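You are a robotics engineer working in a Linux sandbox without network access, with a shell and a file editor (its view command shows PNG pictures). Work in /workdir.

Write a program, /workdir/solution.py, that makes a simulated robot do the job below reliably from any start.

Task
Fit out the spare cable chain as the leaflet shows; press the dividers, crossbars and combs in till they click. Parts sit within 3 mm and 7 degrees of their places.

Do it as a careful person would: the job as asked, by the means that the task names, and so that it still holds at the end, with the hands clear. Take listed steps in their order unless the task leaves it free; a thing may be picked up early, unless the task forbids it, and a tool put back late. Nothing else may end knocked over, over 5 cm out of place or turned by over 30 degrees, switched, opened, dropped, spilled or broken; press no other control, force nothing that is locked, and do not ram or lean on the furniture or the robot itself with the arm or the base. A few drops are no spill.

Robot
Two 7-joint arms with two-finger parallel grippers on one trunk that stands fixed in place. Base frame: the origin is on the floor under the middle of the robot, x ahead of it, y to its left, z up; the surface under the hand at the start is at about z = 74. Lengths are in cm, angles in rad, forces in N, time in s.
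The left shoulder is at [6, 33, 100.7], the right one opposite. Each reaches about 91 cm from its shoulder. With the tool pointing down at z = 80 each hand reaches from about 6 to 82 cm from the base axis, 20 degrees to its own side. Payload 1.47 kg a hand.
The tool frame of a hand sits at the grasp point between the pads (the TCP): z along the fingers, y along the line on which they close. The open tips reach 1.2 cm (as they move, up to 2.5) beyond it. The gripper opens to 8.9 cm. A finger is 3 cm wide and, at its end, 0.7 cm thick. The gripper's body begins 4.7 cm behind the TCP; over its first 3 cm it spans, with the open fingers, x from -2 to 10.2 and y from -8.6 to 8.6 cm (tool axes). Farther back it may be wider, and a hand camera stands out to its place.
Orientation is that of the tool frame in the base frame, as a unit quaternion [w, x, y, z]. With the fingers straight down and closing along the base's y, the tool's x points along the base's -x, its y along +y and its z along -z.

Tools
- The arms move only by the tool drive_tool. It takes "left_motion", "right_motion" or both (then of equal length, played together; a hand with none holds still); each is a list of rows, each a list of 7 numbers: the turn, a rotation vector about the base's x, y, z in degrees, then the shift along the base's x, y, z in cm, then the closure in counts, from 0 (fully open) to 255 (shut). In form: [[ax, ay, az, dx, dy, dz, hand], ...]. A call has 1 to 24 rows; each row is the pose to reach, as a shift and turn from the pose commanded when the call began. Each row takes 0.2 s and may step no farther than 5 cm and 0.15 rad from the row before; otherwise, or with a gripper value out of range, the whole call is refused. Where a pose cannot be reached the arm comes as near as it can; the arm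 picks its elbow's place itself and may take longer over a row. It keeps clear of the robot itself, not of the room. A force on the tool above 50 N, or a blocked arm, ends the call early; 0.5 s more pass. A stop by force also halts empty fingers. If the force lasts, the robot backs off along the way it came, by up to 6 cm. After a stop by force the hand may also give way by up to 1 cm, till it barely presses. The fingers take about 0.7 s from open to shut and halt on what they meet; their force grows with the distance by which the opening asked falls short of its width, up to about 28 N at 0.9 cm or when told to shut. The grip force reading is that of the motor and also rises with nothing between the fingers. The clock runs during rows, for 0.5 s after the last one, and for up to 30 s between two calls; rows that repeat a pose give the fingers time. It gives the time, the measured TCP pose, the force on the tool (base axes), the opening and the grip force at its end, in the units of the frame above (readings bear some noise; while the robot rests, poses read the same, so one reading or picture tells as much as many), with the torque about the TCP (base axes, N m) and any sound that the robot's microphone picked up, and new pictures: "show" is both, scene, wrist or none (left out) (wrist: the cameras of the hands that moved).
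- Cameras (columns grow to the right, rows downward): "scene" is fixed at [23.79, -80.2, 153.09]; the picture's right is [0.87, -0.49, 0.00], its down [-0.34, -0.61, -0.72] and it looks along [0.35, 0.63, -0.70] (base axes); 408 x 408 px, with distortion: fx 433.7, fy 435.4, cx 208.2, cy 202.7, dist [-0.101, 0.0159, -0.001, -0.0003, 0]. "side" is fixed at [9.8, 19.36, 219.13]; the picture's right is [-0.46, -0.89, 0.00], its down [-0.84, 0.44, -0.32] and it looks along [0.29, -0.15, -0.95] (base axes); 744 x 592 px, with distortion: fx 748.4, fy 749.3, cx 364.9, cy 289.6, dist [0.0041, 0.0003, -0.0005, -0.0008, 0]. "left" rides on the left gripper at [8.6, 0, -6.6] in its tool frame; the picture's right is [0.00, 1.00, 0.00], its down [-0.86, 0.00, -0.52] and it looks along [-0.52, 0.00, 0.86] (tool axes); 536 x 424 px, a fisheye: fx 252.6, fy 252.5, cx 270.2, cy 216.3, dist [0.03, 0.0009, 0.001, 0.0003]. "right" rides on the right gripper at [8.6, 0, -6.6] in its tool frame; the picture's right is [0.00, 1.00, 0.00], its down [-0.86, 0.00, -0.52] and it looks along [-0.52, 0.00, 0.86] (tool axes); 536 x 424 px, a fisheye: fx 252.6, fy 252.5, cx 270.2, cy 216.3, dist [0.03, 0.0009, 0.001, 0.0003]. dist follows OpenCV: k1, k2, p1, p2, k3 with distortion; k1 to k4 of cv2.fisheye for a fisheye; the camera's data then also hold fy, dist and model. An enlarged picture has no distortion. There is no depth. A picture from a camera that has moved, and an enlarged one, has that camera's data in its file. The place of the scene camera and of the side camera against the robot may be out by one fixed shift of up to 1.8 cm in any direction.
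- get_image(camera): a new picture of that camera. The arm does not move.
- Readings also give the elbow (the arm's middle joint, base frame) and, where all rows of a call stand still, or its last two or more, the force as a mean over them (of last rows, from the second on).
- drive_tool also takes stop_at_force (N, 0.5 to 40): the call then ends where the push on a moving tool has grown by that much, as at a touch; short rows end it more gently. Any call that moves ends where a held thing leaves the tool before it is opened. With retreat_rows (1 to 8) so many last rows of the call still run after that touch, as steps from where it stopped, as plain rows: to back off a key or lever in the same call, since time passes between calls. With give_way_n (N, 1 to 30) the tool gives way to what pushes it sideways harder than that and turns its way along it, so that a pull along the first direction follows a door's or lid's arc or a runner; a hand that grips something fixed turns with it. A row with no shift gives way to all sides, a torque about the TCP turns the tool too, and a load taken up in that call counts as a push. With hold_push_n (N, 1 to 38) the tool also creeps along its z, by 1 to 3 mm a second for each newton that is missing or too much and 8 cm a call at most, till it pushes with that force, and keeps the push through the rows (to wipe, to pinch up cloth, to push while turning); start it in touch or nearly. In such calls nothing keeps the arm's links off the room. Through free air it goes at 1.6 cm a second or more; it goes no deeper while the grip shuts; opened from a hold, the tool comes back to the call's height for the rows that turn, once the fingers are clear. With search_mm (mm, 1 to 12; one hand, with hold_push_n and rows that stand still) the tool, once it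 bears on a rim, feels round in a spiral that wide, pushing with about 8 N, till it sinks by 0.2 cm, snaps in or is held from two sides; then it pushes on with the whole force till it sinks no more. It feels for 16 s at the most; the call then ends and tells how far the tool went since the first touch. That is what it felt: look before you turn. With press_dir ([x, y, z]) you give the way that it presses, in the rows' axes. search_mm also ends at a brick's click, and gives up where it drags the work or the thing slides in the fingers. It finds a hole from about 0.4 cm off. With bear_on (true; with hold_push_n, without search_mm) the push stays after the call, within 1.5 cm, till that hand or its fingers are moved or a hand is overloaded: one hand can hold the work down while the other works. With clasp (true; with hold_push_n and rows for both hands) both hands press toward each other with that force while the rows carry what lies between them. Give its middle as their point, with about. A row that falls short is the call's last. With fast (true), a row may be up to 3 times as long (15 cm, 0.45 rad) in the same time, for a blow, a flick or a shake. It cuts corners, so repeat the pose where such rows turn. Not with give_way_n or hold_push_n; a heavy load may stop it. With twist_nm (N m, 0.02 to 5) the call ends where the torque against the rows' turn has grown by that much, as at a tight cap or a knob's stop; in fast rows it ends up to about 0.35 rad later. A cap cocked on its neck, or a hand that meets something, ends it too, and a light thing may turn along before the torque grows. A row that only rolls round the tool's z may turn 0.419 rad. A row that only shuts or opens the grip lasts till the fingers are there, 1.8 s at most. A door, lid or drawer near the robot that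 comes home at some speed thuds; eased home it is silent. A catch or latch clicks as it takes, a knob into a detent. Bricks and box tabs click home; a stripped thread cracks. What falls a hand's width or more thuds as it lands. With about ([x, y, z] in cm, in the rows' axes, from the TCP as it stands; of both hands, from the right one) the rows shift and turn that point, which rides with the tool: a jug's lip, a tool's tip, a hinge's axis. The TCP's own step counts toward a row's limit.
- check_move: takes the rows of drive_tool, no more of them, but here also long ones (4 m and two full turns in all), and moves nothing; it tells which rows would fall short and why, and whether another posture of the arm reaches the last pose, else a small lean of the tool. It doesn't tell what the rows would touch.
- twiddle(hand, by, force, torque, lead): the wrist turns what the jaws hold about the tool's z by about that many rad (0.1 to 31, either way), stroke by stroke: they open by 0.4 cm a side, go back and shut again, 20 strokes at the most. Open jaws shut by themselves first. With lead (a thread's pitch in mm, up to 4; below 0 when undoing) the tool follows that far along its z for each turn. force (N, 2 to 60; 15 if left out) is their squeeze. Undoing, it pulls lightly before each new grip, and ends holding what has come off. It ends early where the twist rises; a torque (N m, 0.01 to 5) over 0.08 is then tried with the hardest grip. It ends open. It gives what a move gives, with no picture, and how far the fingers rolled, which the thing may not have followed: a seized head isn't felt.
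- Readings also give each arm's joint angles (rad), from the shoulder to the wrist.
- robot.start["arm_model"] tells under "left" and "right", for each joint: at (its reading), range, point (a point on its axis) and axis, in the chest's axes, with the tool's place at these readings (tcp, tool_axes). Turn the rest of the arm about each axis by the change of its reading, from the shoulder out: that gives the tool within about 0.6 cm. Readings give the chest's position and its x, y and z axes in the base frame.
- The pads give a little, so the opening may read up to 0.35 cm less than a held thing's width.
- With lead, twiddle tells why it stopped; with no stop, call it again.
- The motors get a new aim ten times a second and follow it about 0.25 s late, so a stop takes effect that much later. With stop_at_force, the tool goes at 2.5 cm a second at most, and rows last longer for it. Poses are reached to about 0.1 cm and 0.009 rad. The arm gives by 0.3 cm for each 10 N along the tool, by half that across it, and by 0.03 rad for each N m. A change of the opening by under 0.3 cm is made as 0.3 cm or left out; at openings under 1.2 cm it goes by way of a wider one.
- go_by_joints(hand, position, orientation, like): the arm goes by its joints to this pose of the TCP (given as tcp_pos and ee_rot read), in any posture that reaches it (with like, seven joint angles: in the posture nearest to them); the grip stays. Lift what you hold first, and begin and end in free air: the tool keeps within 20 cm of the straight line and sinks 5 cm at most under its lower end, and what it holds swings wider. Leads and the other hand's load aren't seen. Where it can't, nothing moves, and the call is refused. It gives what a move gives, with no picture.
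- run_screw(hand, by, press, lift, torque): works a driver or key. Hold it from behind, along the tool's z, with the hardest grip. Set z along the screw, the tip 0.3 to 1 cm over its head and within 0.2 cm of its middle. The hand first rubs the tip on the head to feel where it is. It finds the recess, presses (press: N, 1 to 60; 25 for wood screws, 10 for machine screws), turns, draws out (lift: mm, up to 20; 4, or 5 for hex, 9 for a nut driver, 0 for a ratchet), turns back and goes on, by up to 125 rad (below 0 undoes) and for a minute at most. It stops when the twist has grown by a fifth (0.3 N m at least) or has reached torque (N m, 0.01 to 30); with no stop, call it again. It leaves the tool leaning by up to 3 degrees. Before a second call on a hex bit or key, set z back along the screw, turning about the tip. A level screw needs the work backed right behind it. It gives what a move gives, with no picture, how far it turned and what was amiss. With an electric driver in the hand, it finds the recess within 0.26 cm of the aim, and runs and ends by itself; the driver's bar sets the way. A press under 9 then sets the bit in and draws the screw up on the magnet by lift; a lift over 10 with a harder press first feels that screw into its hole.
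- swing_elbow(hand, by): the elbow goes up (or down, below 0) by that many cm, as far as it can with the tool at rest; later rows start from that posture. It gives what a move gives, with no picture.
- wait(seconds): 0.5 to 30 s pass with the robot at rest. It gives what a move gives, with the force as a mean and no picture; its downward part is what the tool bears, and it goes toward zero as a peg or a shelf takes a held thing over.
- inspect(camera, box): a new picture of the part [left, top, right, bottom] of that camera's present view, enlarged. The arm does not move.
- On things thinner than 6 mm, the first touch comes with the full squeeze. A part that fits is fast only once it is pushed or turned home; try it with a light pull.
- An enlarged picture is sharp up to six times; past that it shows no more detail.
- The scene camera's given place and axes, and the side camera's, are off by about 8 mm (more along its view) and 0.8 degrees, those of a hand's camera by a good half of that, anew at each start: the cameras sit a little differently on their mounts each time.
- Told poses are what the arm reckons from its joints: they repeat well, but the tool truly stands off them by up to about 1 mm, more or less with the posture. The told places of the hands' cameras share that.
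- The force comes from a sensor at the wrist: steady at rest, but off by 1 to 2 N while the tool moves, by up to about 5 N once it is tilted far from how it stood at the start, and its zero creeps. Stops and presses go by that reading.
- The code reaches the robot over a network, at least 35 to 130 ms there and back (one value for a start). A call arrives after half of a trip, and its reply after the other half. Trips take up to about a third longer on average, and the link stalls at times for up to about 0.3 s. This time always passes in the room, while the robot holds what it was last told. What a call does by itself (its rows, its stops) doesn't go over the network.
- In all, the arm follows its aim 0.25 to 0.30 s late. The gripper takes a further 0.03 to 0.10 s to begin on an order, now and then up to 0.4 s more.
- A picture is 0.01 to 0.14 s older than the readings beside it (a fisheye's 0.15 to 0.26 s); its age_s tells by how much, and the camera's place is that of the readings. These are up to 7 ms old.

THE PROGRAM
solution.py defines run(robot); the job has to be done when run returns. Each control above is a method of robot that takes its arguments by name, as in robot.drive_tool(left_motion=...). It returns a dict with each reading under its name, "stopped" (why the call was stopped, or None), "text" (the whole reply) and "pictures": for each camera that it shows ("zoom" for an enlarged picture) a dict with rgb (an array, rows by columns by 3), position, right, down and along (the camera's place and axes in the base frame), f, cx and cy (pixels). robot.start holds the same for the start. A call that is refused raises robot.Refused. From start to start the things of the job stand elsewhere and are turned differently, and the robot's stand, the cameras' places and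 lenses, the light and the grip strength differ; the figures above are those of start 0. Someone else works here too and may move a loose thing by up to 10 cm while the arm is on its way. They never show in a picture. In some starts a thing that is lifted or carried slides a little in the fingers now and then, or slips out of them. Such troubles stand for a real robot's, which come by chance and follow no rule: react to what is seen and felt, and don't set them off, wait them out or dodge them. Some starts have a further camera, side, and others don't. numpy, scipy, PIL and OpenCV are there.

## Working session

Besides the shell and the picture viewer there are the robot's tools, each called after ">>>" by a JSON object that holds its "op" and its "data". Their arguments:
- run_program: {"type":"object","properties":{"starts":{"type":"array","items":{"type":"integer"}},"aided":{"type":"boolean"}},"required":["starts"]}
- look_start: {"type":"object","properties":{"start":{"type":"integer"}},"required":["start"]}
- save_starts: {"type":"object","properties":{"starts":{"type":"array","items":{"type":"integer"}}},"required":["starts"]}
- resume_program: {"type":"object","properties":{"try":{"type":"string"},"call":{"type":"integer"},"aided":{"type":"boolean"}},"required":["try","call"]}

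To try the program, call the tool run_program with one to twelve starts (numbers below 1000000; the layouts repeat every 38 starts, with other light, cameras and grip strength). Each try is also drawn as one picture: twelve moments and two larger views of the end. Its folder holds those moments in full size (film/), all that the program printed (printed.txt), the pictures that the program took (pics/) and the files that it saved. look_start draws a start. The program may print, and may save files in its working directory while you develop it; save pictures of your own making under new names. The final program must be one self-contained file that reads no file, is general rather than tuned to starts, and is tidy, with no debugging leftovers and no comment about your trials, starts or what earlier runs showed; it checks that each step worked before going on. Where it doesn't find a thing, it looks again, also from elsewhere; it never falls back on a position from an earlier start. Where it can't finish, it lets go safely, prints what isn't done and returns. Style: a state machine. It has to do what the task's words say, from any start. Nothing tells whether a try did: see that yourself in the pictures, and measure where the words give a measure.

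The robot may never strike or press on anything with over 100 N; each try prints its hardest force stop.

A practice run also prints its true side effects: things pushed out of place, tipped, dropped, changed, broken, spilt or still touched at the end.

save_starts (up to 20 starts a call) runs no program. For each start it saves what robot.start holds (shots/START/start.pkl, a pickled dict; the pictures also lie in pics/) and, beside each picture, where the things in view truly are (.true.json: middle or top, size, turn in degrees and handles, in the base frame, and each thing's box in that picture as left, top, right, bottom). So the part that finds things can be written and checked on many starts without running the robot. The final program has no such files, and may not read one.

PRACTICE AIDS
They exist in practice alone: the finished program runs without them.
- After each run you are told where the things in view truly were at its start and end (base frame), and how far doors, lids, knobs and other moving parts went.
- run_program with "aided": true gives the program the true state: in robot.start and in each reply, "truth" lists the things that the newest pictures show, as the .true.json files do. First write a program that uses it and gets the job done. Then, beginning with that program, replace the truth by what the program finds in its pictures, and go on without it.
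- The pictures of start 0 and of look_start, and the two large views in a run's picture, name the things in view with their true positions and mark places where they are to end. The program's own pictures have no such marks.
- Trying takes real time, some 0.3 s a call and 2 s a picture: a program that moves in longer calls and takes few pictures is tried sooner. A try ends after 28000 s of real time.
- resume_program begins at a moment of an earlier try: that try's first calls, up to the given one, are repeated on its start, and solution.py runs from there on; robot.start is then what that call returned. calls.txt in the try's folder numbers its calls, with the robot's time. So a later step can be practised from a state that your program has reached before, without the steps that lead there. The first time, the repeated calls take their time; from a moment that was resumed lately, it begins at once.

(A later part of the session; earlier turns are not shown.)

```bash
cd /workdir && cat src/c_models.py src/d_view.py
```

```text
# ---------------------------------------------------------------------------
# The things of the job, and the gripper
# ---------------------------------------------------------------------------
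PITCH = 6.2         # of the chain's links, which follow one another along its y axis
FLOOR = 1.2         # top of the links' floor bars over the table
COMB_Y = 18.75      # of the slots in the end brackets
DIVIDER_X = 1.8     # of the slots in the floor bars


def divider_solids():
    prongs = [prism([(s * 0.54, 0.4), (s * 1.3, 0.4), (s * 1.3, 2.2), (s * 0.76, 2.2), (s * 0.54, 1.8)],
                    1, (-0.2, 0.2)) for s in (-1, 1)]
    return [box(2.0, 0.88, (-2.2, -1.6)), box(2.6, 1.2, (-1.6, -1.3)), box(2.6, 0.4, (-1.3, 0.4)), *prongs]


def comb_solids():
    solids = [box(0.88, 6.0, (-1.9, -1.3)), box(1.2, 8.8, (-1.3, -0.1))]
    for y in 1.3 * np.arange(-3, 4):
        solids += [box(1.2, (y - 0.3, y + 0.3), (-0.1, 1.5)), box(1.2, (y - 0.5, y + 0.5), (1.5, 1.9))]
    return solids


def crossbar_solids():
    return [box(2.2, 11.6, (0.0, 0.7))] + [box(1.8, (s * 4.4, s * 4.9), (-0.7, 0.0)) for s in (-1, 1)]


def shelf_solids():
    return [box(2.4, 3.0, 0.4)] + [box(1.0, (s * 1.5, s * 2.6), 0.4) for s in (-1, 1)]


def slab(xs, ys, zs, columns=(), rows=()):
    """A slab with a hole wherever one of the columns (from x, to x) crosses one of the rows."""
    x, y = [xs[0], *np.ravel(columns), xs[1]], [ys[0], *np.ravel(rows), ys[1]]
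    return ([box(xs, y[k:k + 2], zs) for k in range(0, len(y), 2)]
            + [box(x[k:k + 2], row, zs) for row in rows for k in range(0, len(x), 2)])


def spans(middles, length):
    return [(m - length / 2, m + length / 2) for m in middles]


def chain_floor():
    solids = [box(14.8, 42, (0, 0.4))]
    for y in (-COMB_Y, *PITCH * np.arange(-2, 3), COMB_Y):
        slots = {PITCH: (spans((-DIVIDER_X, DIVIDER_X), 1.0), spans([y], 2.1)),
                 COMB_Y: (spans([0], 6.12), spans([y], 1.0))}.get(abs(y), ())
        solids += slab((-5, 5), (y - 1.6, y + 1.6), (0.41, FLOOR), *slots)
    return solids


def chain_walls():
    solids = []
    for side in (-1, 1):
        x = (side * 5.0, side * 5.8)
        for y in PITCH * np.arange(-2, 3):
            solids.append(box(x, (y - 1.18, y + 1.18), (0.4, 5.1)))
        for y in PITCH * np.arange(-1.5, 2):
            solids.append(box(x, (y - 1.92, y + 1.92), (0.4, 5.8)))
        for s in (-1, 1):
            outline = [(13.58, 0.4), (20.35, 0.4), (20.35, 2.5), (17.45, 5.8), (13.58, 5.8)]
            solids.append(prism([(s * y, z) for y, z in outline], 0, x))
    return solids


def divider_holder_solids():
    ribs = [box((s * 2.8, s * 3.85), (3.5, 10.1), (0.87, 1.9)) for s in (-1, 1)]
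    pockets = slab((-7.5, 7.5), (-10.5, 2.2), (0.87, 1.6), spans((-3.3, 3.3), 2.2), spans((-7.5, -1.0), 1.05))
    return [box(15, 21, (0, 0.87)), *pockets, *ribs]


def rounded(half, front, back, radius, both):
    """Outline (x, z) of a plate with round corners at its front, or at both ends."""
    t = np.linspace(0, np.pi / 2, 5)
    side = list(zip(half - radius * (1 - np.sin(t)), front - radius * (1 - np.cos(t))))
    side += [(x, front + back - z) for x, z in side[::-1]] if both else [(half, back)]
    return side + [(-x, z) for x, z in side[::-1]]


DIVIDER = Shape(divider_solids(), 0.1, 0.05)
COMB = Shape(comb_solids(), 0.15, 0.05)
CROSSBAR = Shape(crossbar_solids(), 0.15, 0.06)
SHELF = Shape(shelf_solids(), 0.1, 0.04, alike=(np.eye(4), HALF_TURN, turn(X, 180), turn(Y, 180)))
CHAIN_FLOOR = Shape(chain_floor(), 0.2, 0.03)
CHAIN_WALLS = Shape(chain_walls())
DIVIDER_HOLDER = Shape(divider_holder_solids(), 0.3, 0.03)
COMB_HOLDER = Shape([box(27, 5, (0, 1.0)),
                     *slab((-13.5, 13.5), (-2.5, 2.5), (1.0, 1.7), spans((-7, 7), 6.2), spans([0], 1.05))], 0.3, 0.03)
FINGER_TIP = Shape([prism(rounded(1.47, -0.12, -3.86, 0.29, True), 1, (0, 0.2)),
                    prism(rounded(1.59, 0, -3.99, 0.38, False), 1, (0.2, 0.7))])
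LEAFLET = Shape([box(19.3, 42, (0, 0.4)),
                 prism([(-9.65, 0.4), (9.25, 26.5), (9.65, 26.2), (-9.1, 0.4)], 1, (-21, 21))], 0.5)

OPEN = 8.89         # the gripper's widest opening
PER_COUNT = 0.035   # and how much it closes for each count
MOUNT = frame([-0.517, 0, 0.856], [-0.856, 0, -0.517], [8.6, 0, -6.6])      # of a hand's camera, as built
PALM = Shape([box(4.6, 10.4, (-8, -4.6)), prism([(-2.3, -5), (2.3, -5), (3.7, -15), (-3.7, -15)], 1, (-5.2, 5.2)),
              box((-5.6, 0), 3.4, (-12, -8.3)),
              np.vstack([apply(MOUNT, box(3.2, 3.2, (-3.0, 0.1))), box((2, 4), 3.2, (-15, -11))]),
              prism(5 * np.c_[np.cos(np.arange(8) * np.pi / 4), np.sin(np.arange(8) * np.pi / 4)], 2, (-30, -15))])


def tip_of(opening):
    """How far the finger tips reach beyond the TCP."""
    return np.sqrt(30.25 - (opening / 2 - 0.9) ** 2) - 2.984


@lru_cache(maxsize=32)
def finger_tips(opening):
    side = shift(0, opening / 2, tip_of(opening))
    lean = turn(Y, -0.14)
    return Shape.joined([(FINGER_TIP, lean @ side), (FINGER_TIP, lean @ HALF_TURN @ side)], 0.08)


@lru_cache(maxsize=64)
def fingers(opening):
    """Both fingers with their links."""
    y, z = opening / 2, tip_of(opening)
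    knee = np.array([5.35, -3.9]) + opening * np.array([0.365, -0.3])
    links = [(y + 0.5, z - 3.9), (y + 1.7, z - 3.9), knee + [0, 0.5], knee - [0, 0.9], (5.2, -10), (1.4, -7.5)]
    side = [box(3.18, (y, y + 0.7), (z - 4, z - 0.38)),
            prism(rounded(1.59, z, z - 0.5, 0.38, False), 1, (y, y + 0.7)),
            box(1.58, (y + 0.7, y + 1.39), (z - 4, z - 1.14)),
            box(2.9, (y + 0.5, y + 1.7), (z - 5.1, z - 3.9)),
            prism([(y + 0.5, z - 4.5), (y + 1.7, z - 4.5), (2.6, -7.5), (1.4, -7.5)], 0, (-1.8, 1.8)),
            prism(links, 0, (-0.8, 0.8))]
    return Shape(side + [apply(HALF_TURN, solid) for solid in side])


def gripper(T, opening):
    return [(fingers(round(opening, 1)), T), (PALM, T)]


# ---------------------------------------------------------------------------
# Pictures, and finding a shape's pose in them
# ---------------------------------------------------------------------------
EDGE_BINS = 12
COLOURS = {     # tests on log(red / green), log(blue / green) and green, each against the table's
    "blue": lambda r, b, g: (b > 0.4) & (b > -0.75 * r),
    "orange": lambda r, b, g: r > 0.43,
    "yellow": lambda r, b, g: (b < -0.7) & (r < 0.35),
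    "wood": lambda r, b, g: (r > 0.13) & (r < 0.36) & (b < -0.19) & (b > -0.55),
    "grey": lambda r, b, g: (b - r > 0.05) & (b - r < 0.22) & (g > 0.36) & (g < 0.92),
    "black": lambda r, b, g: (g < 0.36) & (np.abs(b - r) < 0.3),
}


def sample(image, pixels):
    pixels = pixels.astype(np.float32)
    return cv2.remap(image, pixels[..., 0], pixels[..., 1], cv2.INTER_LINEAR, borderMode=cv2.BORDER_REPLICATE)


def table_colour(pictures):
    pixels = np.vstack([rgb[::8, ::8].reshape(-1, 3) for rgb in pictures]).astype(float)
    bright = pixels[pixels[:, 1] >= np.median(pixels[:, 1])]
    clear = bright[bright.max(1) <= max(250, np.percentile(bright.max(1), 10))]
    return np.median(clear / clear[:, 1:2], axis=0) * np.median(bright[:, 1])


class View:
    """An enlarged (hence undistorted) picture, the pose T of its camera, the known bodies, as
    (shape, pose) pairs, that hide parts of it, and the colour that the table has in it."""

    def __init__(self, rgb, f, centre, T, blockers=(), white=None):
        self.rgb, self.f, self.centre, self.T = rgb, f, np.array(centre, float), T
        self.blockers, self.white = list(blockers), white
        self.size = np.array(rgb.shape[1::-1])

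    @property
    def eye(self):
        return self.T[:3, 3]

    def local(self, points):
        return (points - self.eye) @ self.T[:3, :3]

    def project(self, points):
        p = self.local(points)
        return self.f * p[..., :2] / np.maximum(p[..., 2:], 1e-3) + self.centre

    def scale(self, point):
        """Pixels per cm at that point."""
        return self.f / max(self.local(point)[2], 1.0)

    def on_plane(self, pixels, height):
        xy = (np.asarray(pixels, float) - self.centre) / self.f
        rays = np.concatenate([xy, np.ones_like(xy[..., :1])], -1) @ self.T[:3, :3].T
        return self.eye + rays * (height - self.eye[2]) / np.minimum(rays[..., 2:], -1e-3)

    def holds(self, pixels, border=3):
        return ((pixels > border) & (pixels < self.size - 1 - border)).all(-1)

    def cut(self, point, radius, scale, blockers=()):
        """The part of the view round a point, at no more than scale pixels per cm, with further blockers."""
        middle, half = self.project(point), radius * self.scale(point)
        low, high = (np.clip(middle + s * half, 0, self.size).astype(int) for s in (-1, 1))
        ratio = min(1.0, scale / self.scale(point))
        if (high - low).min() * ratio < 12:
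            return None
        return self.window(low, high, ratio, blockers)

    def window(self, low, high, ratio, blockers=()):
        rgb = self.rgb[low[1]:high[1], low[0]:high[0]]
        if ratio < 1:
            rgb = cv2.resize(rgb, None, fx=ratio, fy=ratio, interpolation=cv2.INTER_AREA)
        return View(rgb, self.f * ratio, (self.centre - low + 0.5) * ratio - 0.5, self.T,
                    [*self.blockers, *blockers], self.white)

    def reduced(self, ratio, blockers=()):
        return self.window(np.zeros(2, int), self.size, ratio, blockers)

    @cached_property
    def hues(self):
        rgb = cv2.GaussianBlur(self.rgb.astype(np.float32), (0, 0), 1.0) / self.white.astype(np.float32)
        red, green, blue = np.moveaxis(np.log(rgb + 0.02), 2, 0)
        return red - green, blue - green, rgb[..., 1]

    def tint(self, colour):
        """Where the picture has that colour. The blurred rim of a blue thing does not count as grey."""
        mask = COLOURS[colour](*self.hues).astype(np.float32)
        return mask * (1 - cv2.dilate(self.tint("blue"), np.ones((7, 7), np.uint8))) if colour == "grey" else mask

    @cached_property
    def tone(self):
        return np.sqrt(self.rgb.astype(np.float32) + 4)

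    @cached_property
    def nearness(self):
        """For each pixel one over the depth of the nearest blocker."""
        canvas = np.zeros(self.size[::-1], np.float32)
        for shape, T in self.blockers:
            T = inverse(self.T) @ T
            for corners, faces in zip(shape.solids, shape.faces):
                p = corners @ T[:3, :3].T + T[:3, 3]
                if p[:, 2].min() < 0.5:
                    continue
                pixels = self.f * p[:, :2] / p[:, 2:] + self.centre
                if (pixels.max(0) < 0).any() or (pixels.min(0) > self.size).any():
                    continue
                normals = faces[:, :3] @ T[:3, :3].T
                offsets = faces[:, 3] - normals @ T[:3, 3]
                n = -normals[offsets > 1e-3] / offsets[offsets > 1e-3, None]
                paint(canvas, pixels, np.c_[n[:, :2] / self.f, n[:, 2] - n[:, :2] @ self.centre / self.f])
        return canvas

    def shows(self, points, slack=0.2):
        """Which points lie in the picture with no blocker in front of them."""
        pixels = self.project(points)
        u, v = np.moveaxis(np.clip(pixels + 0.5, 0, self.size - 1).astype(int), -1, 0)
        return self.holds(pixels) & (self.nearness[v, u] * (self.local(points)[..., 2] - slack) < 1)

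    @cached_property
    def edge_maps(self):
        """For each direction of the normal, the distance (pixels) to the nearest such edge."""
        smooth = cv2.GaussianBlur(self.tone, (0, 0), 0.8)
        gx, gy = (cv2.Sobel(smooth, cv2.CV_32F, *order, scale=1 / 8) for order in ((1, 0), (0, 1)))
        xx, yy, xy = (gx * gx).sum(2), (gy * gy).sum(2), (gx * gy).sum(2)
        size, normal = np.sqrt(xx + yy), np.arctan2(2 * xy, xx - yy) / 2
        limit = 1000 * max(0.12, 3 * np.percentile(size, 30))
        dx, dy = ((1000 * size * f(normal)).astype(np.int16) for f in (np.cos, np.sin))
        edge = cv2.Canny(dx, dy, 0.7 * limit, 1.3 * limit, L2gradient=True) > 0
        maps = []
        for k in range(EDGE_BINS):
            like = np.cos(2 * (normal - np.pi * k / EDGE_BINS)) > np.cos(2 * np.radians(20))
            maps.append(cv2.distanceTransform((~(edge & like)).astype(np.uint8), cv2.DIST_L2, 3))
        return np.minimum(maps, 200)


def edge_jacobian(f, R, points, local, normals):
    """How edge points (body frame; local: camera frame) move along their image normals as the
    body, turned by R against the camera, twists in its own frame."""
    depth = local[..., 2:]
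    g = np.concatenate([normals, -(normals * local[..., :2]).sum(-1, keepdims=True) / depth], -1)
    g = (g * (f / depth)) @ R
    return np.concatenate([np.cross(points, g), g], -1)


def match(shape, poses, views, tolerance, tints, spread=None):
    """The merit of each of many poses: how well the shape's edges meet the pictures' edges, to
    within tolerance (cm), and how well it covers its colour. With spread, also the poses after
    one step toward these edges."""
    edges, faces = shape.aspects
    merit, H, g = 0, 0, 0
    for view, tint in zip(views, tints):
        T = (inverse(view.T) @ poses).astype(np.float32)
        R, Rt, t = T[:, :3, :3], T[:, :3, :3].transpose(0, 2, 1), T[:, None, :3, 3]
        aspect = (-(t @ R)[:, 0] @ SIGHTS.T.astype(np.float32)).argmax(1)
        width, height = map(int, view.size)

        def cells(u, v):
            return np.clip(v, 0, height - 1).astype(np.int32) * width + np.clip(u, 0, width - 1).astype(np.int32)

        def place(points):
            local = points @ Rt + t
            u, v = (float(view.f) * local[..., k] / local[..., 2] + float(view.centre[k] + 0.5) for k in (0, 1))
            shown = (u > 1) & (v > 1) & (u < width - 1) & (v < height - 1)
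            return local, u, v, shown & (view.nearness.take(cells(u, v)) * (local[..., 2] - 0.3) < 1)

        points = edges[aspect, :, 0]
        local, u, v, shown = place(points)
        along = edges[aspect, :, 1] @ Rt
        line = along[..., :2] * local[..., 2:] - local[..., :2] * along[..., 2:]
        normal = np.arctan2(-line[..., 0], line[..., 1])
        layer = np.round(normal * (EDGE_BINS / np.pi)).astype(np.int32) % EDGE_BINS * (width * height)
        miss = view.edge_maps.take(layer + cells(u, v))
        reach = np.maximum(tolerance * float(view.f) / t[..., 2], 1.2)
        hit = 1 / (1 + (miss / reach) ** 2)
        merit = merit + np.where(shown, hit, 0.45).mean(1)
        if tint is not None:
            _, fu, fv, open_to_view = place(faces[aspect])
            merit = merit + 0.5 * (np.where(open_to_view, tint.take(cells(fu, fv)), 0.6).mean(1) - 1)
        if spread is not None:
            nu, nv = np.cos(normal), np.sin(normal)
            ahead, behind = (view.edge_maps.take(layer + cells(u + s * nu, v + s * nv)) for s in (1, -1))
            J = edge_jacobian(float(view.f), R, points, local, np.stack([nu, nv], -1))
            weighted = (J * (shown * hit ** 2 / reach ** 2)[..., None]).transpose(0, 2, 1)
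            H, g = H + weighted @ J, g + weighted @ (miss * np.clip((behind - ahead) / 2, -1, 1))[..., None]
    if spread is None:
        return merit / len(views)
    step = np.linalg.solve(H + np.diag(0.5 / np.square(spread)), g)[..., 0]
    return merit / len(views), poses @ twist(1.3 * step)


def search(shape, guesses, views, spread, tints=None, keep=150, best=4, coarse=1.0):
    """The few unlike poses that match the views best, starting from many guesses; coarse scales
    the tolerances."""
    tints = tints or [None] * len(views)
    if len(guesses) > keep:
        merit = np.concatenate([match(shape, guesses[k:k + 1000], views, 0.25 * coarse, tints)
                                for k in range(0, len(guesses), 1000)])
        guesses = guesses[np.argsort(-merit)[:keep]]
    for k, tolerance in enumerate((0.3, 0.3, 0.25, 0.2, 0.15, 0.15, 0.1, 0.1, 0.07, 0.07)):
        merit, guesses = match(shape, guesses, views, tolerance * coarse, tints, spread)
        if k in (4, 7):
            guesses = guesses[np.argsort(-merit)[:max(12, len(guesses) // 2)]]
    found = []
    for T in guesses[np.argsort(-match(shape, guesses, views, 0.06 * coarse, tints))]:
        if len(found) < best and all(apart(shape, T, other) > 0.2 * coarse for other in found):
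            found.append(T)
    return found


def apart(shape, A, B):
    """How far the corners of a part lie apart in two poses, or in poses that look alike."""
    return np.linalg.norm(apply(A, shape.corners) - apply(B @ shape.alike, shape.corners), axis=2).max(1).min()


def colour_merit(shape, T, view, tint):
    """The share of the shape's outline that is filled with its colour, less the share of its rim that is."""
    inside = np.zeros(view.size[::-1], np.uint8)
    for corners in shape.solids:
        pixels = np.clip(view.project(apply(T, corners)), -1e4, 1e4)
        cv2.fillConvexPoly(inside, cv2.convexHull(np.round(pixels * 16).astype(np.int32)), 1, shift=4)
    free = view.nearness * (view.local(T[:3, 3])[2] - 0.6) < 1
    core = cv2.erode(inside, np.ones((3, 3), np.uint8)) > 0
    rim = cv2.dilate(inside, np.ones((9, 9), np.uint8)) > cv2.dilate(inside, np.ones((3, 3), np.uint8))
    filled, spilt = (tint[part & free].sum() / max((part & free).sum(), 20) for part in (core, rim))
    return filled - spilt


def face_up(shape, T, views):
    """The pose T; for a crossbar turned over if the face that the views show is ridged where it
    should be plain, or plain where its lugs should be."""
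    votes = []
    for view, end in itertools.product(views if shape is CROSSBAR else (), (-1, 1)):
        sight = unit(apply(inverse(T), view.eye) - [0, 4.65 * end, 0.35])
        spots = np.meshgrid(np.linspace(-0.5, 0.5, 7), end * np.arange(3.6, 5.5, 0.05), 0.7 * (sight[2] > 0))
        spots = apply(T, np.stack(spots, -1)[:, :, 0])
        if abs(sight[2]) > 0.45 and view.shows(spots, 1.2).all():
            shade = np.log(sample(view.tone[..., 2], view.project(spots)).mean(1))
            ridged = np.abs(ndimage.gaussian_filter1d(shade, 1.5, order=2, mode="nearest")).max() > 0.008
            votes.append(ridged == (sight[2] > 0))
    return T @ shift(0, 0, 0.7) @ turn(Y, 180) if sum(votes) > len(votes) / 2 else T


def belief(T, spread, axes=np.eye(4)):
    """A prior on a pose: T, with six deviations that are given along some other frame's axes."""
    turned = np.kron(np.eye(2), axes[:3, :3].T @ T[:3, :3])
    return T, turned.T @ np.diag(1 / np.square(spread)) @ turned


def find_edges(view, pixels, normals, reach):
    """For each pixel the offset, along its normal, of the likeliest edge, and its strength."""
    step = max(0.5, reach / 12)
    along = np.arange(-np.ceil((reach + 3) / step), np.ceil((reach + 3) / step) + 1) * step
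    tangents = normals[:, ::-1] * [1, -1]
    line = pixels[:, None] + normals[:, None] * along[:, None]
    profile = sum(sample(view.tone, line + tangents[:, None] * s) for s in (-1.6, 0, 1.6)) / 3
    sigma = max(0.9, 0.8 * step)
    slope = np.linalg.norm(ndimage.gaussian_filter1d(profile, sigma / step, axis=1, order=1), axis=2)
    slope *= sigma / step
    left, mid, right = slope[:, :-2], slope[:, 1:-1], slope[:, 2:]
    near = np.exp(-0.5 * (along[1:-1] / (0.6 * reach)) ** 2) * (np.abs(along[1:-1]) <= reach)
    merit = (mid > left) * (mid >= right) * near * mid / (mid + 0.4)
    k, rows = merit.argmax(1), np.arange(len(pixels))
    left, mid, right = left[rows, k], mid[rows, k], right[rows, k]
    offset = along[k + 1] + step * 0.5 * (left - right) / np.minimum(left - 2 * mid + right, -1e-6)
    found = merit[rows, k] > 0
    return np.where(found, offset, 0), np.where(found, mid, 0)


def edge_samples(shape, T, view, limit=400):
    """Edge points (body frame) that the view should show, their image normals, and which are outlines."""
    def choose(points):
        shown = np.flatnonzero(view.shows(apply(T, points)))
        return shown[evenly(len(shown), limit)]

    points, tangents, _, outline = shape.seen_edges(apply(inverse(T), view.eye), choose)
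    line = view.project(apply(T, points + 0.01 * tangents)) - view.project(apply(T, points))
    return points, unit(line)[:, ::-1] * [1, -1], outline


def best_shift(shape, T, views, spread, step):
    """T, shifted within about twice the spread (base axes) to where its edges meet most of the views' edges."""
    grid = np.stack(np.meshgrid(*[step * np.arange(-n, n + 1) for n in np.round(2 * np.array(spread) / step)]), -1)
    grid = grid.reshape(-1, 1, 3)
    merit, total = np.zeros(len(grid)), 20
    for view in views:
        points, normals, _ = edge_samples(shape, T, view, 200)
        if len(points):
            layer = np.round(np.arctan2(normals[:, 1], normals[:, 0]) * EDGE_BINS / np.pi).astype(int) % EDGE_BINS
            points = apply(T, points)
            u, v = np.moveaxis(np.clip(view.project(points + grid) + 0.5, 0, view.size - 1).astype(int), -1, 0)
            reach = max(1.0, 0.6 * step * view.scale(points.mean(0)))
            merit += (1 / (1 + (view.edge_maps[layer, v, u] / reach) ** 2)).sum(1)
            total += len(points)
    return shift(grid[np.argmax(merit / total - 0.01 * ((grid[:, 0] / spread) ** 2).sum(1)), 0]) @ T


class Fit:
    """A body's pose T, the share of its edges that the pictures confirm, and the number of edge points seen."""

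    def __init__(self, T, score, count):
        self.T, self.score, self.count = T, score, count


def fit_edges(shapes, T, views, reaches, prior, play=0.0):
    """Refine a pose on the views. shapes: the body, or one for each view; reaches: search widths
    (cm) of the rounds; prior: a belief; play: how far (cm) each view may sit off its place."""
    shapes = shapes if isinstance(shapes, list) else [shapes] * len(views)
    centre, firmness = prior
    n = 6 + 2 * len(views)
    slide = np.zeros((len(views), 2))
    for k, reach in enumerate(reaches):
        if k < 2:
            samples = [edge_samples(shape, T, view) for shape, view in zip(shapes, views)]
        seen = []
        for view, (points, normals, outline), moved in zip(views, samples, slide):
            if len(points) < 8:
                seen.append(None)
                continue
            scale = view.scale(apply(T, points).mean(0))
            pixels = view.project(apply(T, points)) + moved
            width = max(2.0, reach * scale)
            offset, strength = find_edges(view, pixels, normals, width)
            seen.append((pixels + normals * offset[:, None], strength, scale, width))
        for _ in range(3):
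            H, g = np.zeros((n, n)), np.zeros(n)
            good = total = 0
            for j, (view, (points, normals, outline), data) in enumerate(zip(views, samples, seen)):
                own = slice(6 + 2 * j, 8 + 2 * j)
                stiffness = 1 / (play * data[2] + 1e-3) ** 2 if data else 1.0
                H[own, own] += stiffness * np.eye(2)
                g[own] -= stiffness * slide[j]
                if not data:
                    continue
                target, strength, scale, width = data
                world, worth = apply(T, points), np.where(outline, 1, 0.4)
                miss = ((target - view.project(world) - slide[j]) * normals).sum(1)
                J = np.zeros((len(miss), n))
                J[:, :6] = edge_jacobian(view.f, view.T[:3, :3].T @ T[:3, :3], points, view.local(world), normals)
                J[:, own] = normals
                sigma = 0.3 * width
                w = worth * (strength / (strength + 0.25) / (1 + (miss / sigma) ** 2) / (2 * sigma)) ** 2
                w *= min(1.0, 60 / worth.sum())
                H += J.T @ (J * w[:, None])
                g += J.T @ (w * miss)
                hit = np.exp(-0.5 * (miss / max(0.8, 0.03 * scale)) ** 2) * np.minimum(strength / 0.15, 1)
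                good, total = good + hit @ worth, total + worth.sum()
            H[:6, :6] += firmness
            g[:6] -= firmness @ untwist(inverse(centre) @ T)
            step = np.linalg.solve(H, g)
            T = T @ twist(step[:6])
            slide += step[6:].reshape(-1, 2)
    return Fit(T, good / max(total, 30), total)


def calibrate(views, openings):
    """How a hand's fingers seem to be displaced in its camera's views of them at several openings."""
    shapes = [finger_tips(opening) for opening in openings]
    grid = np.stack(np.meshgrid(*[np.arange(-1.8, 1.81, 0.12)] * 3), -1).reshape(-1, 3)
    contrast = np.zeros(len(grid))
    for view, shape in zip(views, shapes):
        points, _, across, outline = shape.seen_edges(view.eye)
        rim = np.flatnonzero(outline & (points[:, 2] > -1))
        grey = view.rgb.mean(2)
        dark = cv2.GaussianBlur((grey < 0.45 * np.percentile(grey, 85)).astype(np.float32), (0, 0), 4)
        for k in rim[evenly(len(rim), 40)]:
            inside, outside = (sample(dark, view.project(points[k] + s * across[k] + grid[None])) for s in (-0.1, 0.1))
            contrast += (inside - outside)[0]

    def best_of(guesses):
        return max((fit_edges(shapes, T, views, (0.15, 0.1, 0.06, 0.04, 0.03, 0.02, 0.02),
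                              belief(np.eye(4), [0.03] * 3 + [2.0] * 3)) for T in guesses), key=lambda f: f.score)

    depths = np.round((grid - grid[contrast.argmax()]) @ unit(views[0].eye) / 0.15)
    fit = best_of(shift(grid[np.argmax(contrast - 1e3 * (depths != k))]) for k in range(-5, 6))
    for spread in (0.012, 0.006):
        fit = best_of([fit.T, *twist(RANDOM.normal(0, [spread] * 3 + [5 * spread] * 3, (10, 6))) @ fit.T])
    return fit
```

```bash
cd /workdir && cat src/e_world.py
```

```text
# ---------------------------------------------------------------------------
# What stands and lies on the table
# ---------------------------------------------------------------------------
TABLE = 74.0
AREA = np.array([[15.0, -66.0], [102.0, 68.0]])     # corners of a field that holds the table's top
PLANAR = [0.002, 0.002, 0.2, 1.5, 1.5, 0.05]        # play of a thing that stands on it
PATCH_CELL = 0.25
LEVELS = (1.2, 3.0, 5.8)                            # heights over the table at which parts are looked for


class Kind:
    """A sort of thing. rests: the ways in which it lies on a flat top."""

    def __init__(self, name, shape, colour, count, rests=()):
        self.name, self.shape, self.colour, self.count, self.rests = name, shape, colour, count, rests


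DIVIDERS = Kind("divider", DIVIDER, "grey", 4, [turn(X, 97), turn(Y, 90)])
SHELVES = Kind("shelf", SHELF, "yellow", 2, [np.eye(4)])
CROSSBARS = Kind("crossbar", CROSSBAR, "blue", 5, [np.eye(4), turn(Y, 180), turn(Y, 90)])
COMBS = Kind("comb", COMB, "orange", 2, [turn(Y, 90)])
PARTS = (SHELVES, COMBS, CROSSBARS, DIVIDERS)
FIXTURES = (Kind("leaflet", LEAFLET, None, 1), Kind("divider holder", DIVIDER_HOLDER, "wood", 1),
            Kind("comb holder", COMB_HOLDER, "wood", 1))


class Thing:
    def __init__(self, kind, T):
        self.kind, self.shape, self.T = kind, kind.shape, T
        self.seat = None        # once it is fitted
        self.shaken = False     # whether it may have come loose since
        self.clipped = False    # whether it has to be pulled out of its clips
        self.setbacks = 0
        self.lays = 0           # how often it has been laid aside
        self.misses = []        # the tool poses with which it could not be picked up
        self.jams = []          # the ways in which it could not be shoved

    @property
    def place(self):
        return self.T[:3, 3]


class Relief:
    """A height map of some bodies on the table."""
    CELL = 0.15

    def __init__(self, bodies, floor=TABLE):
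        self.heights = np.full(np.ceil((AREA[1] - AREA[0]) / self.CELL).astype(int)[::-1], floor, np.float32)
        self.grown = {0: self.heights}
        for shape, T in bodies:
            for corners, faces in zip(shape.solids, shape.faces):
                tops = faces @ inverse(T)
                tops = tops[tops[:, 2] > 0.1]
                tops = -tops / tops[:, 2:3]
                corners = apply(T, corners)
                slopes = np.c_[tops[:, :2] * self.CELL, tops[:, :2] @ AREA[0] + tops[:, 3]]
                paint(self.heights, (corners[:, :2] - AREA[0]) / self.CELL,
                      np.vstack([slopes, [0, 0, corners[:, 2].max()]]))

    def clearance(self, points, margin=0.0):
        """How high the points lie over whatever is within margin of them sideways (below 0: pared by that much)."""
        cells = round(margin / self.CELL)
        if cells not in self.grown:
            disc = cv2.getStructuringElement(cv2.MORPH_ELLIPSE, (2 * abs(cells) + 1,) * 2)
            self.grown[cells] = (cv2.dilate if cells > 0 else cv2.erode)(self.heights, disc)
        rows, columns = self.heights.shape
        u, v = (np.clip((points[..., k] - (AREA[0, k] - self.CELL / 2)) / self.CELL, 0, n - 1).astype(np.int32)
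                for k, n in ((0, columns), (1, rows)))
        return points[..., 2] - self.grown[cells].take(v * columns + u)

    def settled(self, shape, poses):
        """The poses, raised or lowered till the shape rests on the relief."""
        poses = poses.copy()
        poses[:, 2, 3] -= self.clearance(apply(poses, shape.skin(shape.radius / 3))).min(1)
        return poses

    def rested(self, shape, T):
        """The pose, tipped and lowered till the shape bears on three points round its centre of mass."""
        points, middle = apply(T, shape.skin(shape.radius / 14)), apply(T, shape.middle)
        sunk = -self.clearance(points, -0.15)
        planes = ConvexHull(np.c_[(points - middle)[:, :2], sunk][sunk < 0.6], qhull_options="QJ").equations
        planes = planes[planes[:, 2] > 0.1]
        x, y, _, lift = -(planes / planes[:, 2:3])[np.argmax(planes[:, 3] / planes[:, 2])]
        return shift(middle + lift * Z) @ twist([y, -x, 0, 0, 0, 0]) @ shift(-middle) @ T


def patches(views, colour, height, least):
    """The patches of a colour in the plane at that height, as arrays of points, the largest first."""
    xs, ys = (np.arange(a, b, PATCH_CELL) for a, b in AREA.T)
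    grid = np.stack(np.broadcast_arrays(xs[:, None], ys, height), -1)
    tinted, seen = np.zeros((2, *grid.shape[:2]))
    for view in views:
        reach = view.on_plane(box((0, view.size[0]), (0, view.size[1]), 0)[:, :2], height)[:, :2]
        low, high = (np.maximum((bound - AREA[0]) / PATCH_CELL, 0).astype(int) for bound in (reach.min(0), reach.max(0)))
        part = np.s_[low[0]:high[0], low[1]:high[1]]
        if grid[part].size:
            shown = view.shows(grid[part])
            tinted[part] += shown * sample(view.tint(colour), view.project(grid[part]))
            seen[part] += shown
    mask = cv2.morphologyEx((tinted > 0.4 * seen + 0.01).astype(np.uint8), cv2.MORPH_OPEN, np.ones((2, 2), np.uint8))
    count, labels = cv2.connectedComponents(cv2.dilate(mask, np.ones((3, 3), np.uint8)))
    labels *= mask
    sizes = np.bincount(labels.ravel(), minlength=count) * PATCH_CELL ** 2
    return [grid[labels == k] for k in 1 + np.argsort(-sizes[1:]) if sizes[k] >= least]


def rectangle(points, sides):
    """The pose of the rectangle (sides along its x and y) that covers most of the points, and their area."""
    best = (0, None)
    size = np.round(np.array(sides) / PATCH_CELL).astype(int)
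    for T in turn(Z, np.arange(-90, 90, 2.0)):
        flat = (points @ T[:3, :3])[:, :2]
        low = flat.min(0)
        bins = [np.arange(a, b + 2 * PATCH_CELL, PATCH_CELL) for a, b in zip(low, flat.max(0))]
        counts = np.histogram2d(*flat.T, bins)[0].astype(np.float32)
        covered = cv2.boxFilter(counts, -1, tuple(map(int, size[::-1])), normalize=False, borderType=cv2.BORDER_CONSTANT)
        if covered.max() > best[0]:
            middle = np.argwhere(covered >= 0.998 * covered.max()).mean(0)
            best = covered.max(), T @ shift(low + (middle + 0.25) * PATCH_CELL, 0)
    return best[1], best[0] * PATCH_CELL ** 2


class World:
    def __init__(self):
        self.chain = self.anchor = None     # the chain's pose: as the latest close view shows it, and on average
        self.doubt = 0.3                    # how far that average may be out across the chain
        self.things = []
        self.vanished = []                  # the parts that a close look did not find again

    def of(self, kind):
        return [thing for thing in self.things if thing.kind is kind]

    def loose(self):
        return [thing for thing in self.things if thing.kind in PARTS and thing.seat is None]

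    def missing(self):
        return self.chain is None or any(len(self.of(kind)) < kind.count for kind in PARTS + FIXTURES)

    def strays(self):
        """The loose parts that lie in or on the chain."""
        return [thing for thing in self.loose() if
                (np.abs(apply(inverse(self.chain) @ thing.T, thing.shape.skin(1.0))[:, :2]) < [5.2, 20.5]).all(1).any()]

    def burdens(self, thing):
        """The loose parts that lie on top of this one."""
        own = Relief([(thing.shape, thing.T)], TABLE - 9)
        return [other for other in self.loose() if other is not thing and other.place[2] > thing.place[2]
                and (own.clearance(apply(other.T, other.shape.skin(0.4))) < 8).mean() > 0.04]

    def cover(self, thing):
        """The fitted crossbar that is most in the way of a part in the chain, or None."""
        bars = [bar for bar in self.of(CROSSBARS) if bar.seat is not None and thing in self.strays()
                and abs(apply(inverse(bar.T), thing.place)[0]) < 0.8 * PITCH and bar.place[2] > thing.place[2]]
        return min(bars, key=lambda bar: np.linalg.norm(bar.place - thing.place), default=None)

    def crowding(self, thing):
        """How high, on average, the things round a part stand over the table."""
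        points = apply(thing.T, thing.shape.skin(1.0))
        return (points[:, 2] - self.relief(thing).clearance(points, 2.4)).mean() - TABLE

    def bodies(self, skip=None, near=None, within=0.0):
        found = [(thing.shape, thing.T) for thing in self.things if thing is not skip]
        if self.chain is not None:
            found += [(CHAIN_FLOOR, self.chain), (CHAIN_WALLS, self.chain)]
        return [(shape, T) for shape, T in found
                if near is None or np.linalg.norm(T[:3, 3] - near) < shape.radius + within]

    def relief(self, skip=None):
        return Relief(self.bodies(skip))

    def best_views(self, views, shape, T, scale, count, skip=None, slack=1.5):
        """Cuts of the views that show most of the shape at T."""
        points = apply(T, shape.skin(shape.radius / 3))
        blockers = self.bodies(skip, T[:3, 3], shape.radius + 12)
        rated = []
        for view in sorted(views, key=lambda v: -v.holds(v.project(points)).mean())[:count + 3]:
            cut = view.cut(T[:3, 3], shape.radius + slack, scale, blockers)
            if cut:
                share = cut.shows(points, 0.5).mean()
                rated.append((share, share * view.scale(T[:3, 3]) ** 0.5 * unit(view.eye - T[:3, 3])[2], cut))
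        return [cut for share, _, cut in sorted(rated, key=lambda r: -r[1]) if share > 0.2][:count]

    def update(self, views):
        """Check what is known against views of (part of) the table, and look for what is missing."""
        if self.chain is None and not self.find_chain(views):
            return
        self.things = [thing for thing in self.things if thing.seat is not None or self.confirm(thing, views)]
        for kind in FIXTURES:
            if not self.of(kind):
                self.find_fixture(kind, views)
        for least, level, kind in itertools.product((0.7, 0.5), LEVELS, PARTS):
            while len(self.of(kind)) < kind.count and self.find_parts(kind, views, level, least):
                pass

    def confirm(self, thing, views):
        """Whether the thing may still be where it was."""
        shape = thing.shape
        cuts = self.best_views(views, shape, thing.T, 14, 2, thing)
        points = apply(thing.T, shape.skin(shape.radius / 3))
        if not cuts or cuts[0].shows(points, 0.5).mean() < 0.6:
            return True
        spread = [0.1] * 3 + [0.3] * 3 if thing.kind.rests else PLANAR
        fit = fit_edges(shape, thing.T, cuts, (0.4, 0.25, 0.15, 0.1), belief(thing.T, spread), 0.1)
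        if fit.score > 0.5 and apart(shape, fit.T, thing.T) > 0.4:
            thing.T = fit.T
        return fit.score > 0.5

    def verify(self, thing, T, view, spread):
        """The fit of a thing in one close view, within about the spread (base axes) of T; None if
        the view shows too little of it."""
        cut = view.cut(T[:3, 3], thing.shape.radius + 1.5, 40, self.bodies(thing, T[:3, 3], 15))
        if not cut or cut.shows(apply(T, thing.shape.skin(thing.shape.radius / 5)), 0.5).mean() < 0.3:
            return None
        T = best_shift(thing.shape, T, [cut], spread, 0.06)
        fit = fit_edges(thing.shape, T, [cut], (0.15, 0.12, 0.08, 0.06, 0.05), belief(T, [0.03] * 3 + list(spread)))
        fit.score = 0.8 * fit.score + 0.2 * colour_merit(thing.shape, fit.T, cut, cut.tint(thing.kind.colour))
        return fit

    def relocate(self, thing, views):
        """Refine a loose part's pose, and what stands near it, on close views; if it has been moved, look
        for it on the patches of its colour round about. Tells whether it is there."""
        shape, kind = thing.shape, thing.kind
        if (np.abs(apply(inverse(self.chain), thing.place)[:2]) < [11, 25]).all():
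            self.refit_chain(views, thing.place, None)
        ground, best = Ground(self, thing), Fit(thing.T, 0.0, 0)

        def refine(guess):
            nonlocal best
            cuts = self.best_views(views, shape, guess, 30, 2, thing)
            if cuts and all(apart(shape, guess, other.T) > 1 for other in self.of(kind) if other is not thing):
                fit = ground.fit(kind, guess, cuts, [cut.tint(kind.colour) for cut in cuts])
                best = fit if fit.score > best.score else best

        def seek(patch):
            fresh = self.fit_patch(kind, patch, views, ground, thing)
            if fresh:
                refine(fresh.T)

        refine(thing.T)
        seek(apply(thing.T, shape.skin(0.5)))
        if best.score < 0.65 or apart(shape, best.T, thing.T) > 0.5:
            for level in LEVELS:
                for patch in self.unexplained(kind, views, level, thing) if level == LEVELS[0] or best.score < 0.65 else ():
                    if np.linalg.norm(patch.mean(0) - thing.place) < 13 and best.score < 0.85:
                        seek(patch)
            seek(apply(best.T, shape.skin(0.5)))
        if best.score > 0.5:
            thing.T = face_up(shape, best.T, self.best_views(views, shape, best.T, 30, 2, thing))
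            thing.score = best.score
        return best.score > 0.5

    def refit_chain(self, views, place, skip):
        """Refine the chain's pose on what close views show of it round a place."""
        blockers = [body for body in self.bodies(skip, place, 20) if body[0] is not CHAIN_FLOOR]
        cuts = list(filter(None, (view.cut(place, 10, 30, blockers) for view in views)))

        def fit_within(x, y):
            start = best_shift(CHAIN_FLOOR, self.anchor, cuts, [x, y, 0.08], 0.07)
            return fit_edges(CHAIN_FLOOR, start, cuts, (0.12, 0.1, 0.08, 0.06, 0.05),
                             belief(self.anchor, [0.002, 0.002, 0.004, 0.6 * x, 0.8 * y, 0.05]), 0.03 * (len(cuts) > 1))

        fit = fit_within(self.doubt, 0.25)
        if fit.score < 0.55 and fit.count > 150:
            wider = fit_within(0.75, 0.75)
            if wider.score > max(fit.score + 0.1, 0.48):
                fit, self.anchor = wider, pose(self.anchor[:3, :3], [*wider.T[:2, 3], TABLE])
        good = fit.score > 0.35 and fit.count > 60
        if good:
            self.chain, self.doubt = fit.T, max(0.85 * self.doubt, 0.07)
            self.anchor = shift(self.doubt * 2 * (fit.T - self.anchor)[:2, 3], 0) @ self.anchor
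            for thing in self.things:
                if thing.seat is not None:
                    thing.T = self.chain @ thing.seat
        return good

    def find_chain(self, views):
        fits = []
        for patch in patches([view.reduced(0.4) for view in views], "black", TABLE + 2.5, 150):
            guess, area = rectangle(patch, (11.6, 40.7))
            if area > 0.6 * len(patch) * PATCH_CELL ** 2 and guess[0, 3] > AREA[0, 0] + 15:
                guess = shift(0, 0, TABLE) @ guess
                cuts = self.best_views(views, CHAIN_FLOOR, guess, 12, 6)
                for start in guess @ pose(pos=[[-1, 0, 0], [0, 0, 0], [1, 0, 0]]):
                    walled = [cut.reduced(1, [(CHAIN_WALLS, start)]) for cut in cuts]
                    fits.append(fit_edges(CHAIN_FLOOR, start, walled, (1.2, 0.8, 0.5, 0.3, 0.15, 0.1),
                                          belief(start, PLANAR), 0.05))
        fit = max(fits, key=lambda f: f.score, default=None)
        if fit and fit.score > 0.35:
            self.chain = self.anchor = pose(fit.T[:3, :3], [*fit.T[:2, 3], TABLE])
        return self.chain is not None

    def find_fixture(self, kind, views):
        shape, guesses = kind.shape, []
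        if kind.colour:
            sides = np.ptp(shape.corners, axis=0)[:2]
            small = [view.reduced(0.4, self.bodies()) for view in views]
            for patch in patches(small, kind.colour, TABLE + 1.3, 0.5 * sides.prod()):
                T, area = rectangle(patch, sides)
                if area > 0.55 * sides.prod():
                    guesses += list(shift(0, 0, TABLE) @ T @ shape.alike)
        else:
            spots = [[x, y, TABLE] for x in np.arange(80, 102, 1.5) for y in np.arange(-30, 35, 2.0)]
            grid = (pose(pos=spots)[:, None] @ turn(Z, np.arange(-21, 22, 3.0))).reshape(-1, 4, 4)
            cuts = self.best_views(views, shape, shift(np.mean(spots, 0)), 3, 6, slack=15)
            guesses = search(shape, grid, cuts, PLANAR, None, 60, 3, 4.0) if cuts else []
        fits = [fit_edges(shape, T, self.best_views(views, shape, T, 10, 4), (0.8, 0.5, 0.3, 0.15, 0.1),
                          belief(T, PLANAR), 0.3) for T in guesses]
        fit = max(fits, key=lambda f: f.score, default=None)
        if fit and fit.score > (0.3 if kind.colour else 0.45):
            self.things.append(Thing(kind, fit.T))
            self.things[-1].score = fit.score

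    def unexplained(self, kind, views, level, skip=None):
        """The patches of a part's colour, at that level, that none of the known parts accounts for."""
        level += kind is SHELVES
        small = [view.reduced(0.5, [body for body in self.bodies() if body[0] in (LEAFLET, CHAIN_WALLS)]) for view in views]
        taken = Relief([(thing.shape, thing.T) for thing in self.of(kind) if thing is not skip], TABLE - 1)
        smallest = 0.1 * kind.shape.radius ** 2
        rest = [patch[taken.clearance(patch, 0.9) > level + 0.5]
                for patch in patches(small, kind.colour, TABLE + level, smallest)[:kind.count + 8]]
        return [patch for patch in rest if len(patch) * PATCH_CELL ** 2 > smallest]

    def find_parts(self, kind, views, level, least):
        """Fit the part to the unexplained patches of its colour, and keep the fits that score at least
        that much, or more where one has vanished before. Tells whether there were any."""
        ground, known = Ground(self), len(self.things)
        fits = [self.fit_patch(kind, patch, views, ground) for patch in self.unexplained(kind, views, level)]
        for fit in sorted(filter(None, fits), key=lambda f: -f.score):
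            free = all(apart(kind.shape, fit.T, other.T) > 1.5 for other in self.of(kind))
            doubt = sum(0.1 for other in self.vanished if other.kind is kind and gap(other.T, fit.T)[0] < 3)
            if DEBUG: print("   cand", kind.name, level, fit.T[:3, 3].round(1), "%.2f" % fit.score, fit.terms)
            if fit.score > min(least + doubt, 0.7) and free and len(self.of(kind)) < kind.count:
                self.things.append(Thing(kind, fit.T))
                self.things[-1].score = fit.score
        return len(self.things) > known

    def fit_patch(self, kind, patch, views, ground, skip=None):
        """The likeliest pose of a part on a patch: lying flat if that fits well, else leaning."""
        shape, middle = kind.shape, patch.mean(0)
        doubt = 0.15 + 0.5 * max(0.0, shape.radius - np.linalg.norm(patch - middle, axis=1).max())
        cuts = self.best_views(views, shape, shift(middle), 14, 3, skip, np.ptp(patch, axis=0).max() / 4 + doubt)
        if not cuts:
            return None
        tints = [cut.tint(kind.colour) for cut in cuts]
        rounds = [(np.repeat(turn(Z, np.arange(0, 360, 6.0)) @ rest, 30, 0), ground.fixed, 60) for rest in kind.rests]
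        rounds.append((pose(Rotation.random(8000, RANDOM).as_matrix()), ground.whole, 200))
        best = None
        for turns, relief, keep in rounds:
            spots = middle + (patch[RANDOM.choice(len(patch), len(turns))] - middle) * RANDOM.random((len(turns), 1))
            guesses = relief.settled(shape, pose(pos=RANDOM.normal(spots, doubt)) @ turns)
            for guess in search(shape, guesses, cuts[:2], [0.3] * 3 + [0.5] * 3, tints[:2], keep, 3, 1.5):
                fit = ground.fit(kind, guess, cuts, tints)
                best = fit if best is None or fit.score > best.score else best
            if best.score > 0.8:
                break
        return best


class Ground:
    """What a loose part may rest on: the fixtures, or these and the other parts."""

    def __init__(self, world, skip=None):
        loose = [thing.shape for thing in world.things if thing.kind in PARTS]
        self.fixed = Relief([body for body in world.bodies() if body[0] not in loose])
        self.whole = world.relief(skip)

    def unrest(self, shape, T):
        """By how much (cm) the shape at T sinks into the fixtures, or lacks support round its centre of mass."""
        points = apply(T, shape.skin(shape.radius / 8))
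        ways = turn(Z, np.arange(0, 360, 30.0))[:, :3, 0]
        beyond = (points - apply(T, shape.middle)) @ ways.T > -0.1
        lacking = np.where(beyond, self.whole.clearance(points, 0.15)[:, None], 9).min(0).max()
        return max(lacking - 0.15, -np.percentile(self.fixed.clearance(points), 4) - 0.15, 0)

    def fit(self, kind, guess, cuts, tints):
        """Refine a loose part's pose, both free and laid flat, and rate how well it fits and rests."""
        shape = kind.shape
        reaches = np.geomspace(0.35, 1.8 / max(cut.scale(guess[:3, 3]) for cut in cuts), 5)
        points = apply(guess, shape.skin(shape.radius / 3))
        level_ground = np.ptp(points[:, 2] - self.whole.clearance(points, 0.3)) < 0.1
        priors = [(belief(guess, [0.15] * 3 + [0.3] * 3), 0.15 if level_ground else 0.03)]
        for rank, rest in enumerate(kind.rests):
            ups = (rest @ shape.alike)[:, 2, :3] @ guess[:3, :3].T
            up = ups[ups[:, 2].argmax()]
            if angle(up, Z) < 35:
                level = turn(np.cross(up, Z), angle(up, Z))[:3, :3]
                flat = self.fixed.settled(shape, pose(level @ guess[:3, :3], guess[:3, 3])[None])[0]
                priors.append((belief(flat, [0.005, 0.005, 0.2, 0.5, 0.5, 0.05]), 0.05 * (rank > 0)))

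        def rated(prior, odds):
            fit = fit_edges(shape, prior[0], cuts, reaches, prior, 0.05)
            colour = np.mean([colour_merit(shape, fit.T, cut, tint) for cut, tint in zip(cuts, tints)])
            fit.terms = np.round([fit.score, colour, self.unrest(shape, fit.T), odds], 2)
            fit.score = 0.7 * fit.score + 0.3 * colour - 0.25 * min(self.unrest(shape, fit.T), 1) - odds
            return fit

        fits = [rated(*prior) for prior in priors]
        if not level_ground and fits[0].score > 0.45 and self.unrest(shape, fits[0].T) < 0.3:
            T = fits[0].T
            for _ in range(2):
                resting = self.fixed.rested(shape, T)
                if apart(shape, resting, T) > 0.7:
                    break
                fits.append(rated(belief(resting, [0.01, 0.01, 0.2, 0.5, 0.5, 0.02]), 0))
                T = fits[-1].T
            fits[0].score -= 0.06 * any(apart(shape, fits[0].T, fit.T) < 0.5 for fit in fits[1:])
        best = max(fits, key=lambda f: f.score)
        heights = np.append(self.fixed.clearance(apply(best.T, shape.skin(shape.radius / 8)), -0.15), 0)
        best.T = shift(0, 0, max(-np.percentile(heights[heights > -0.5], 4) - 0.04, 0)) @ best.T
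        return best


DEBUG = False
```

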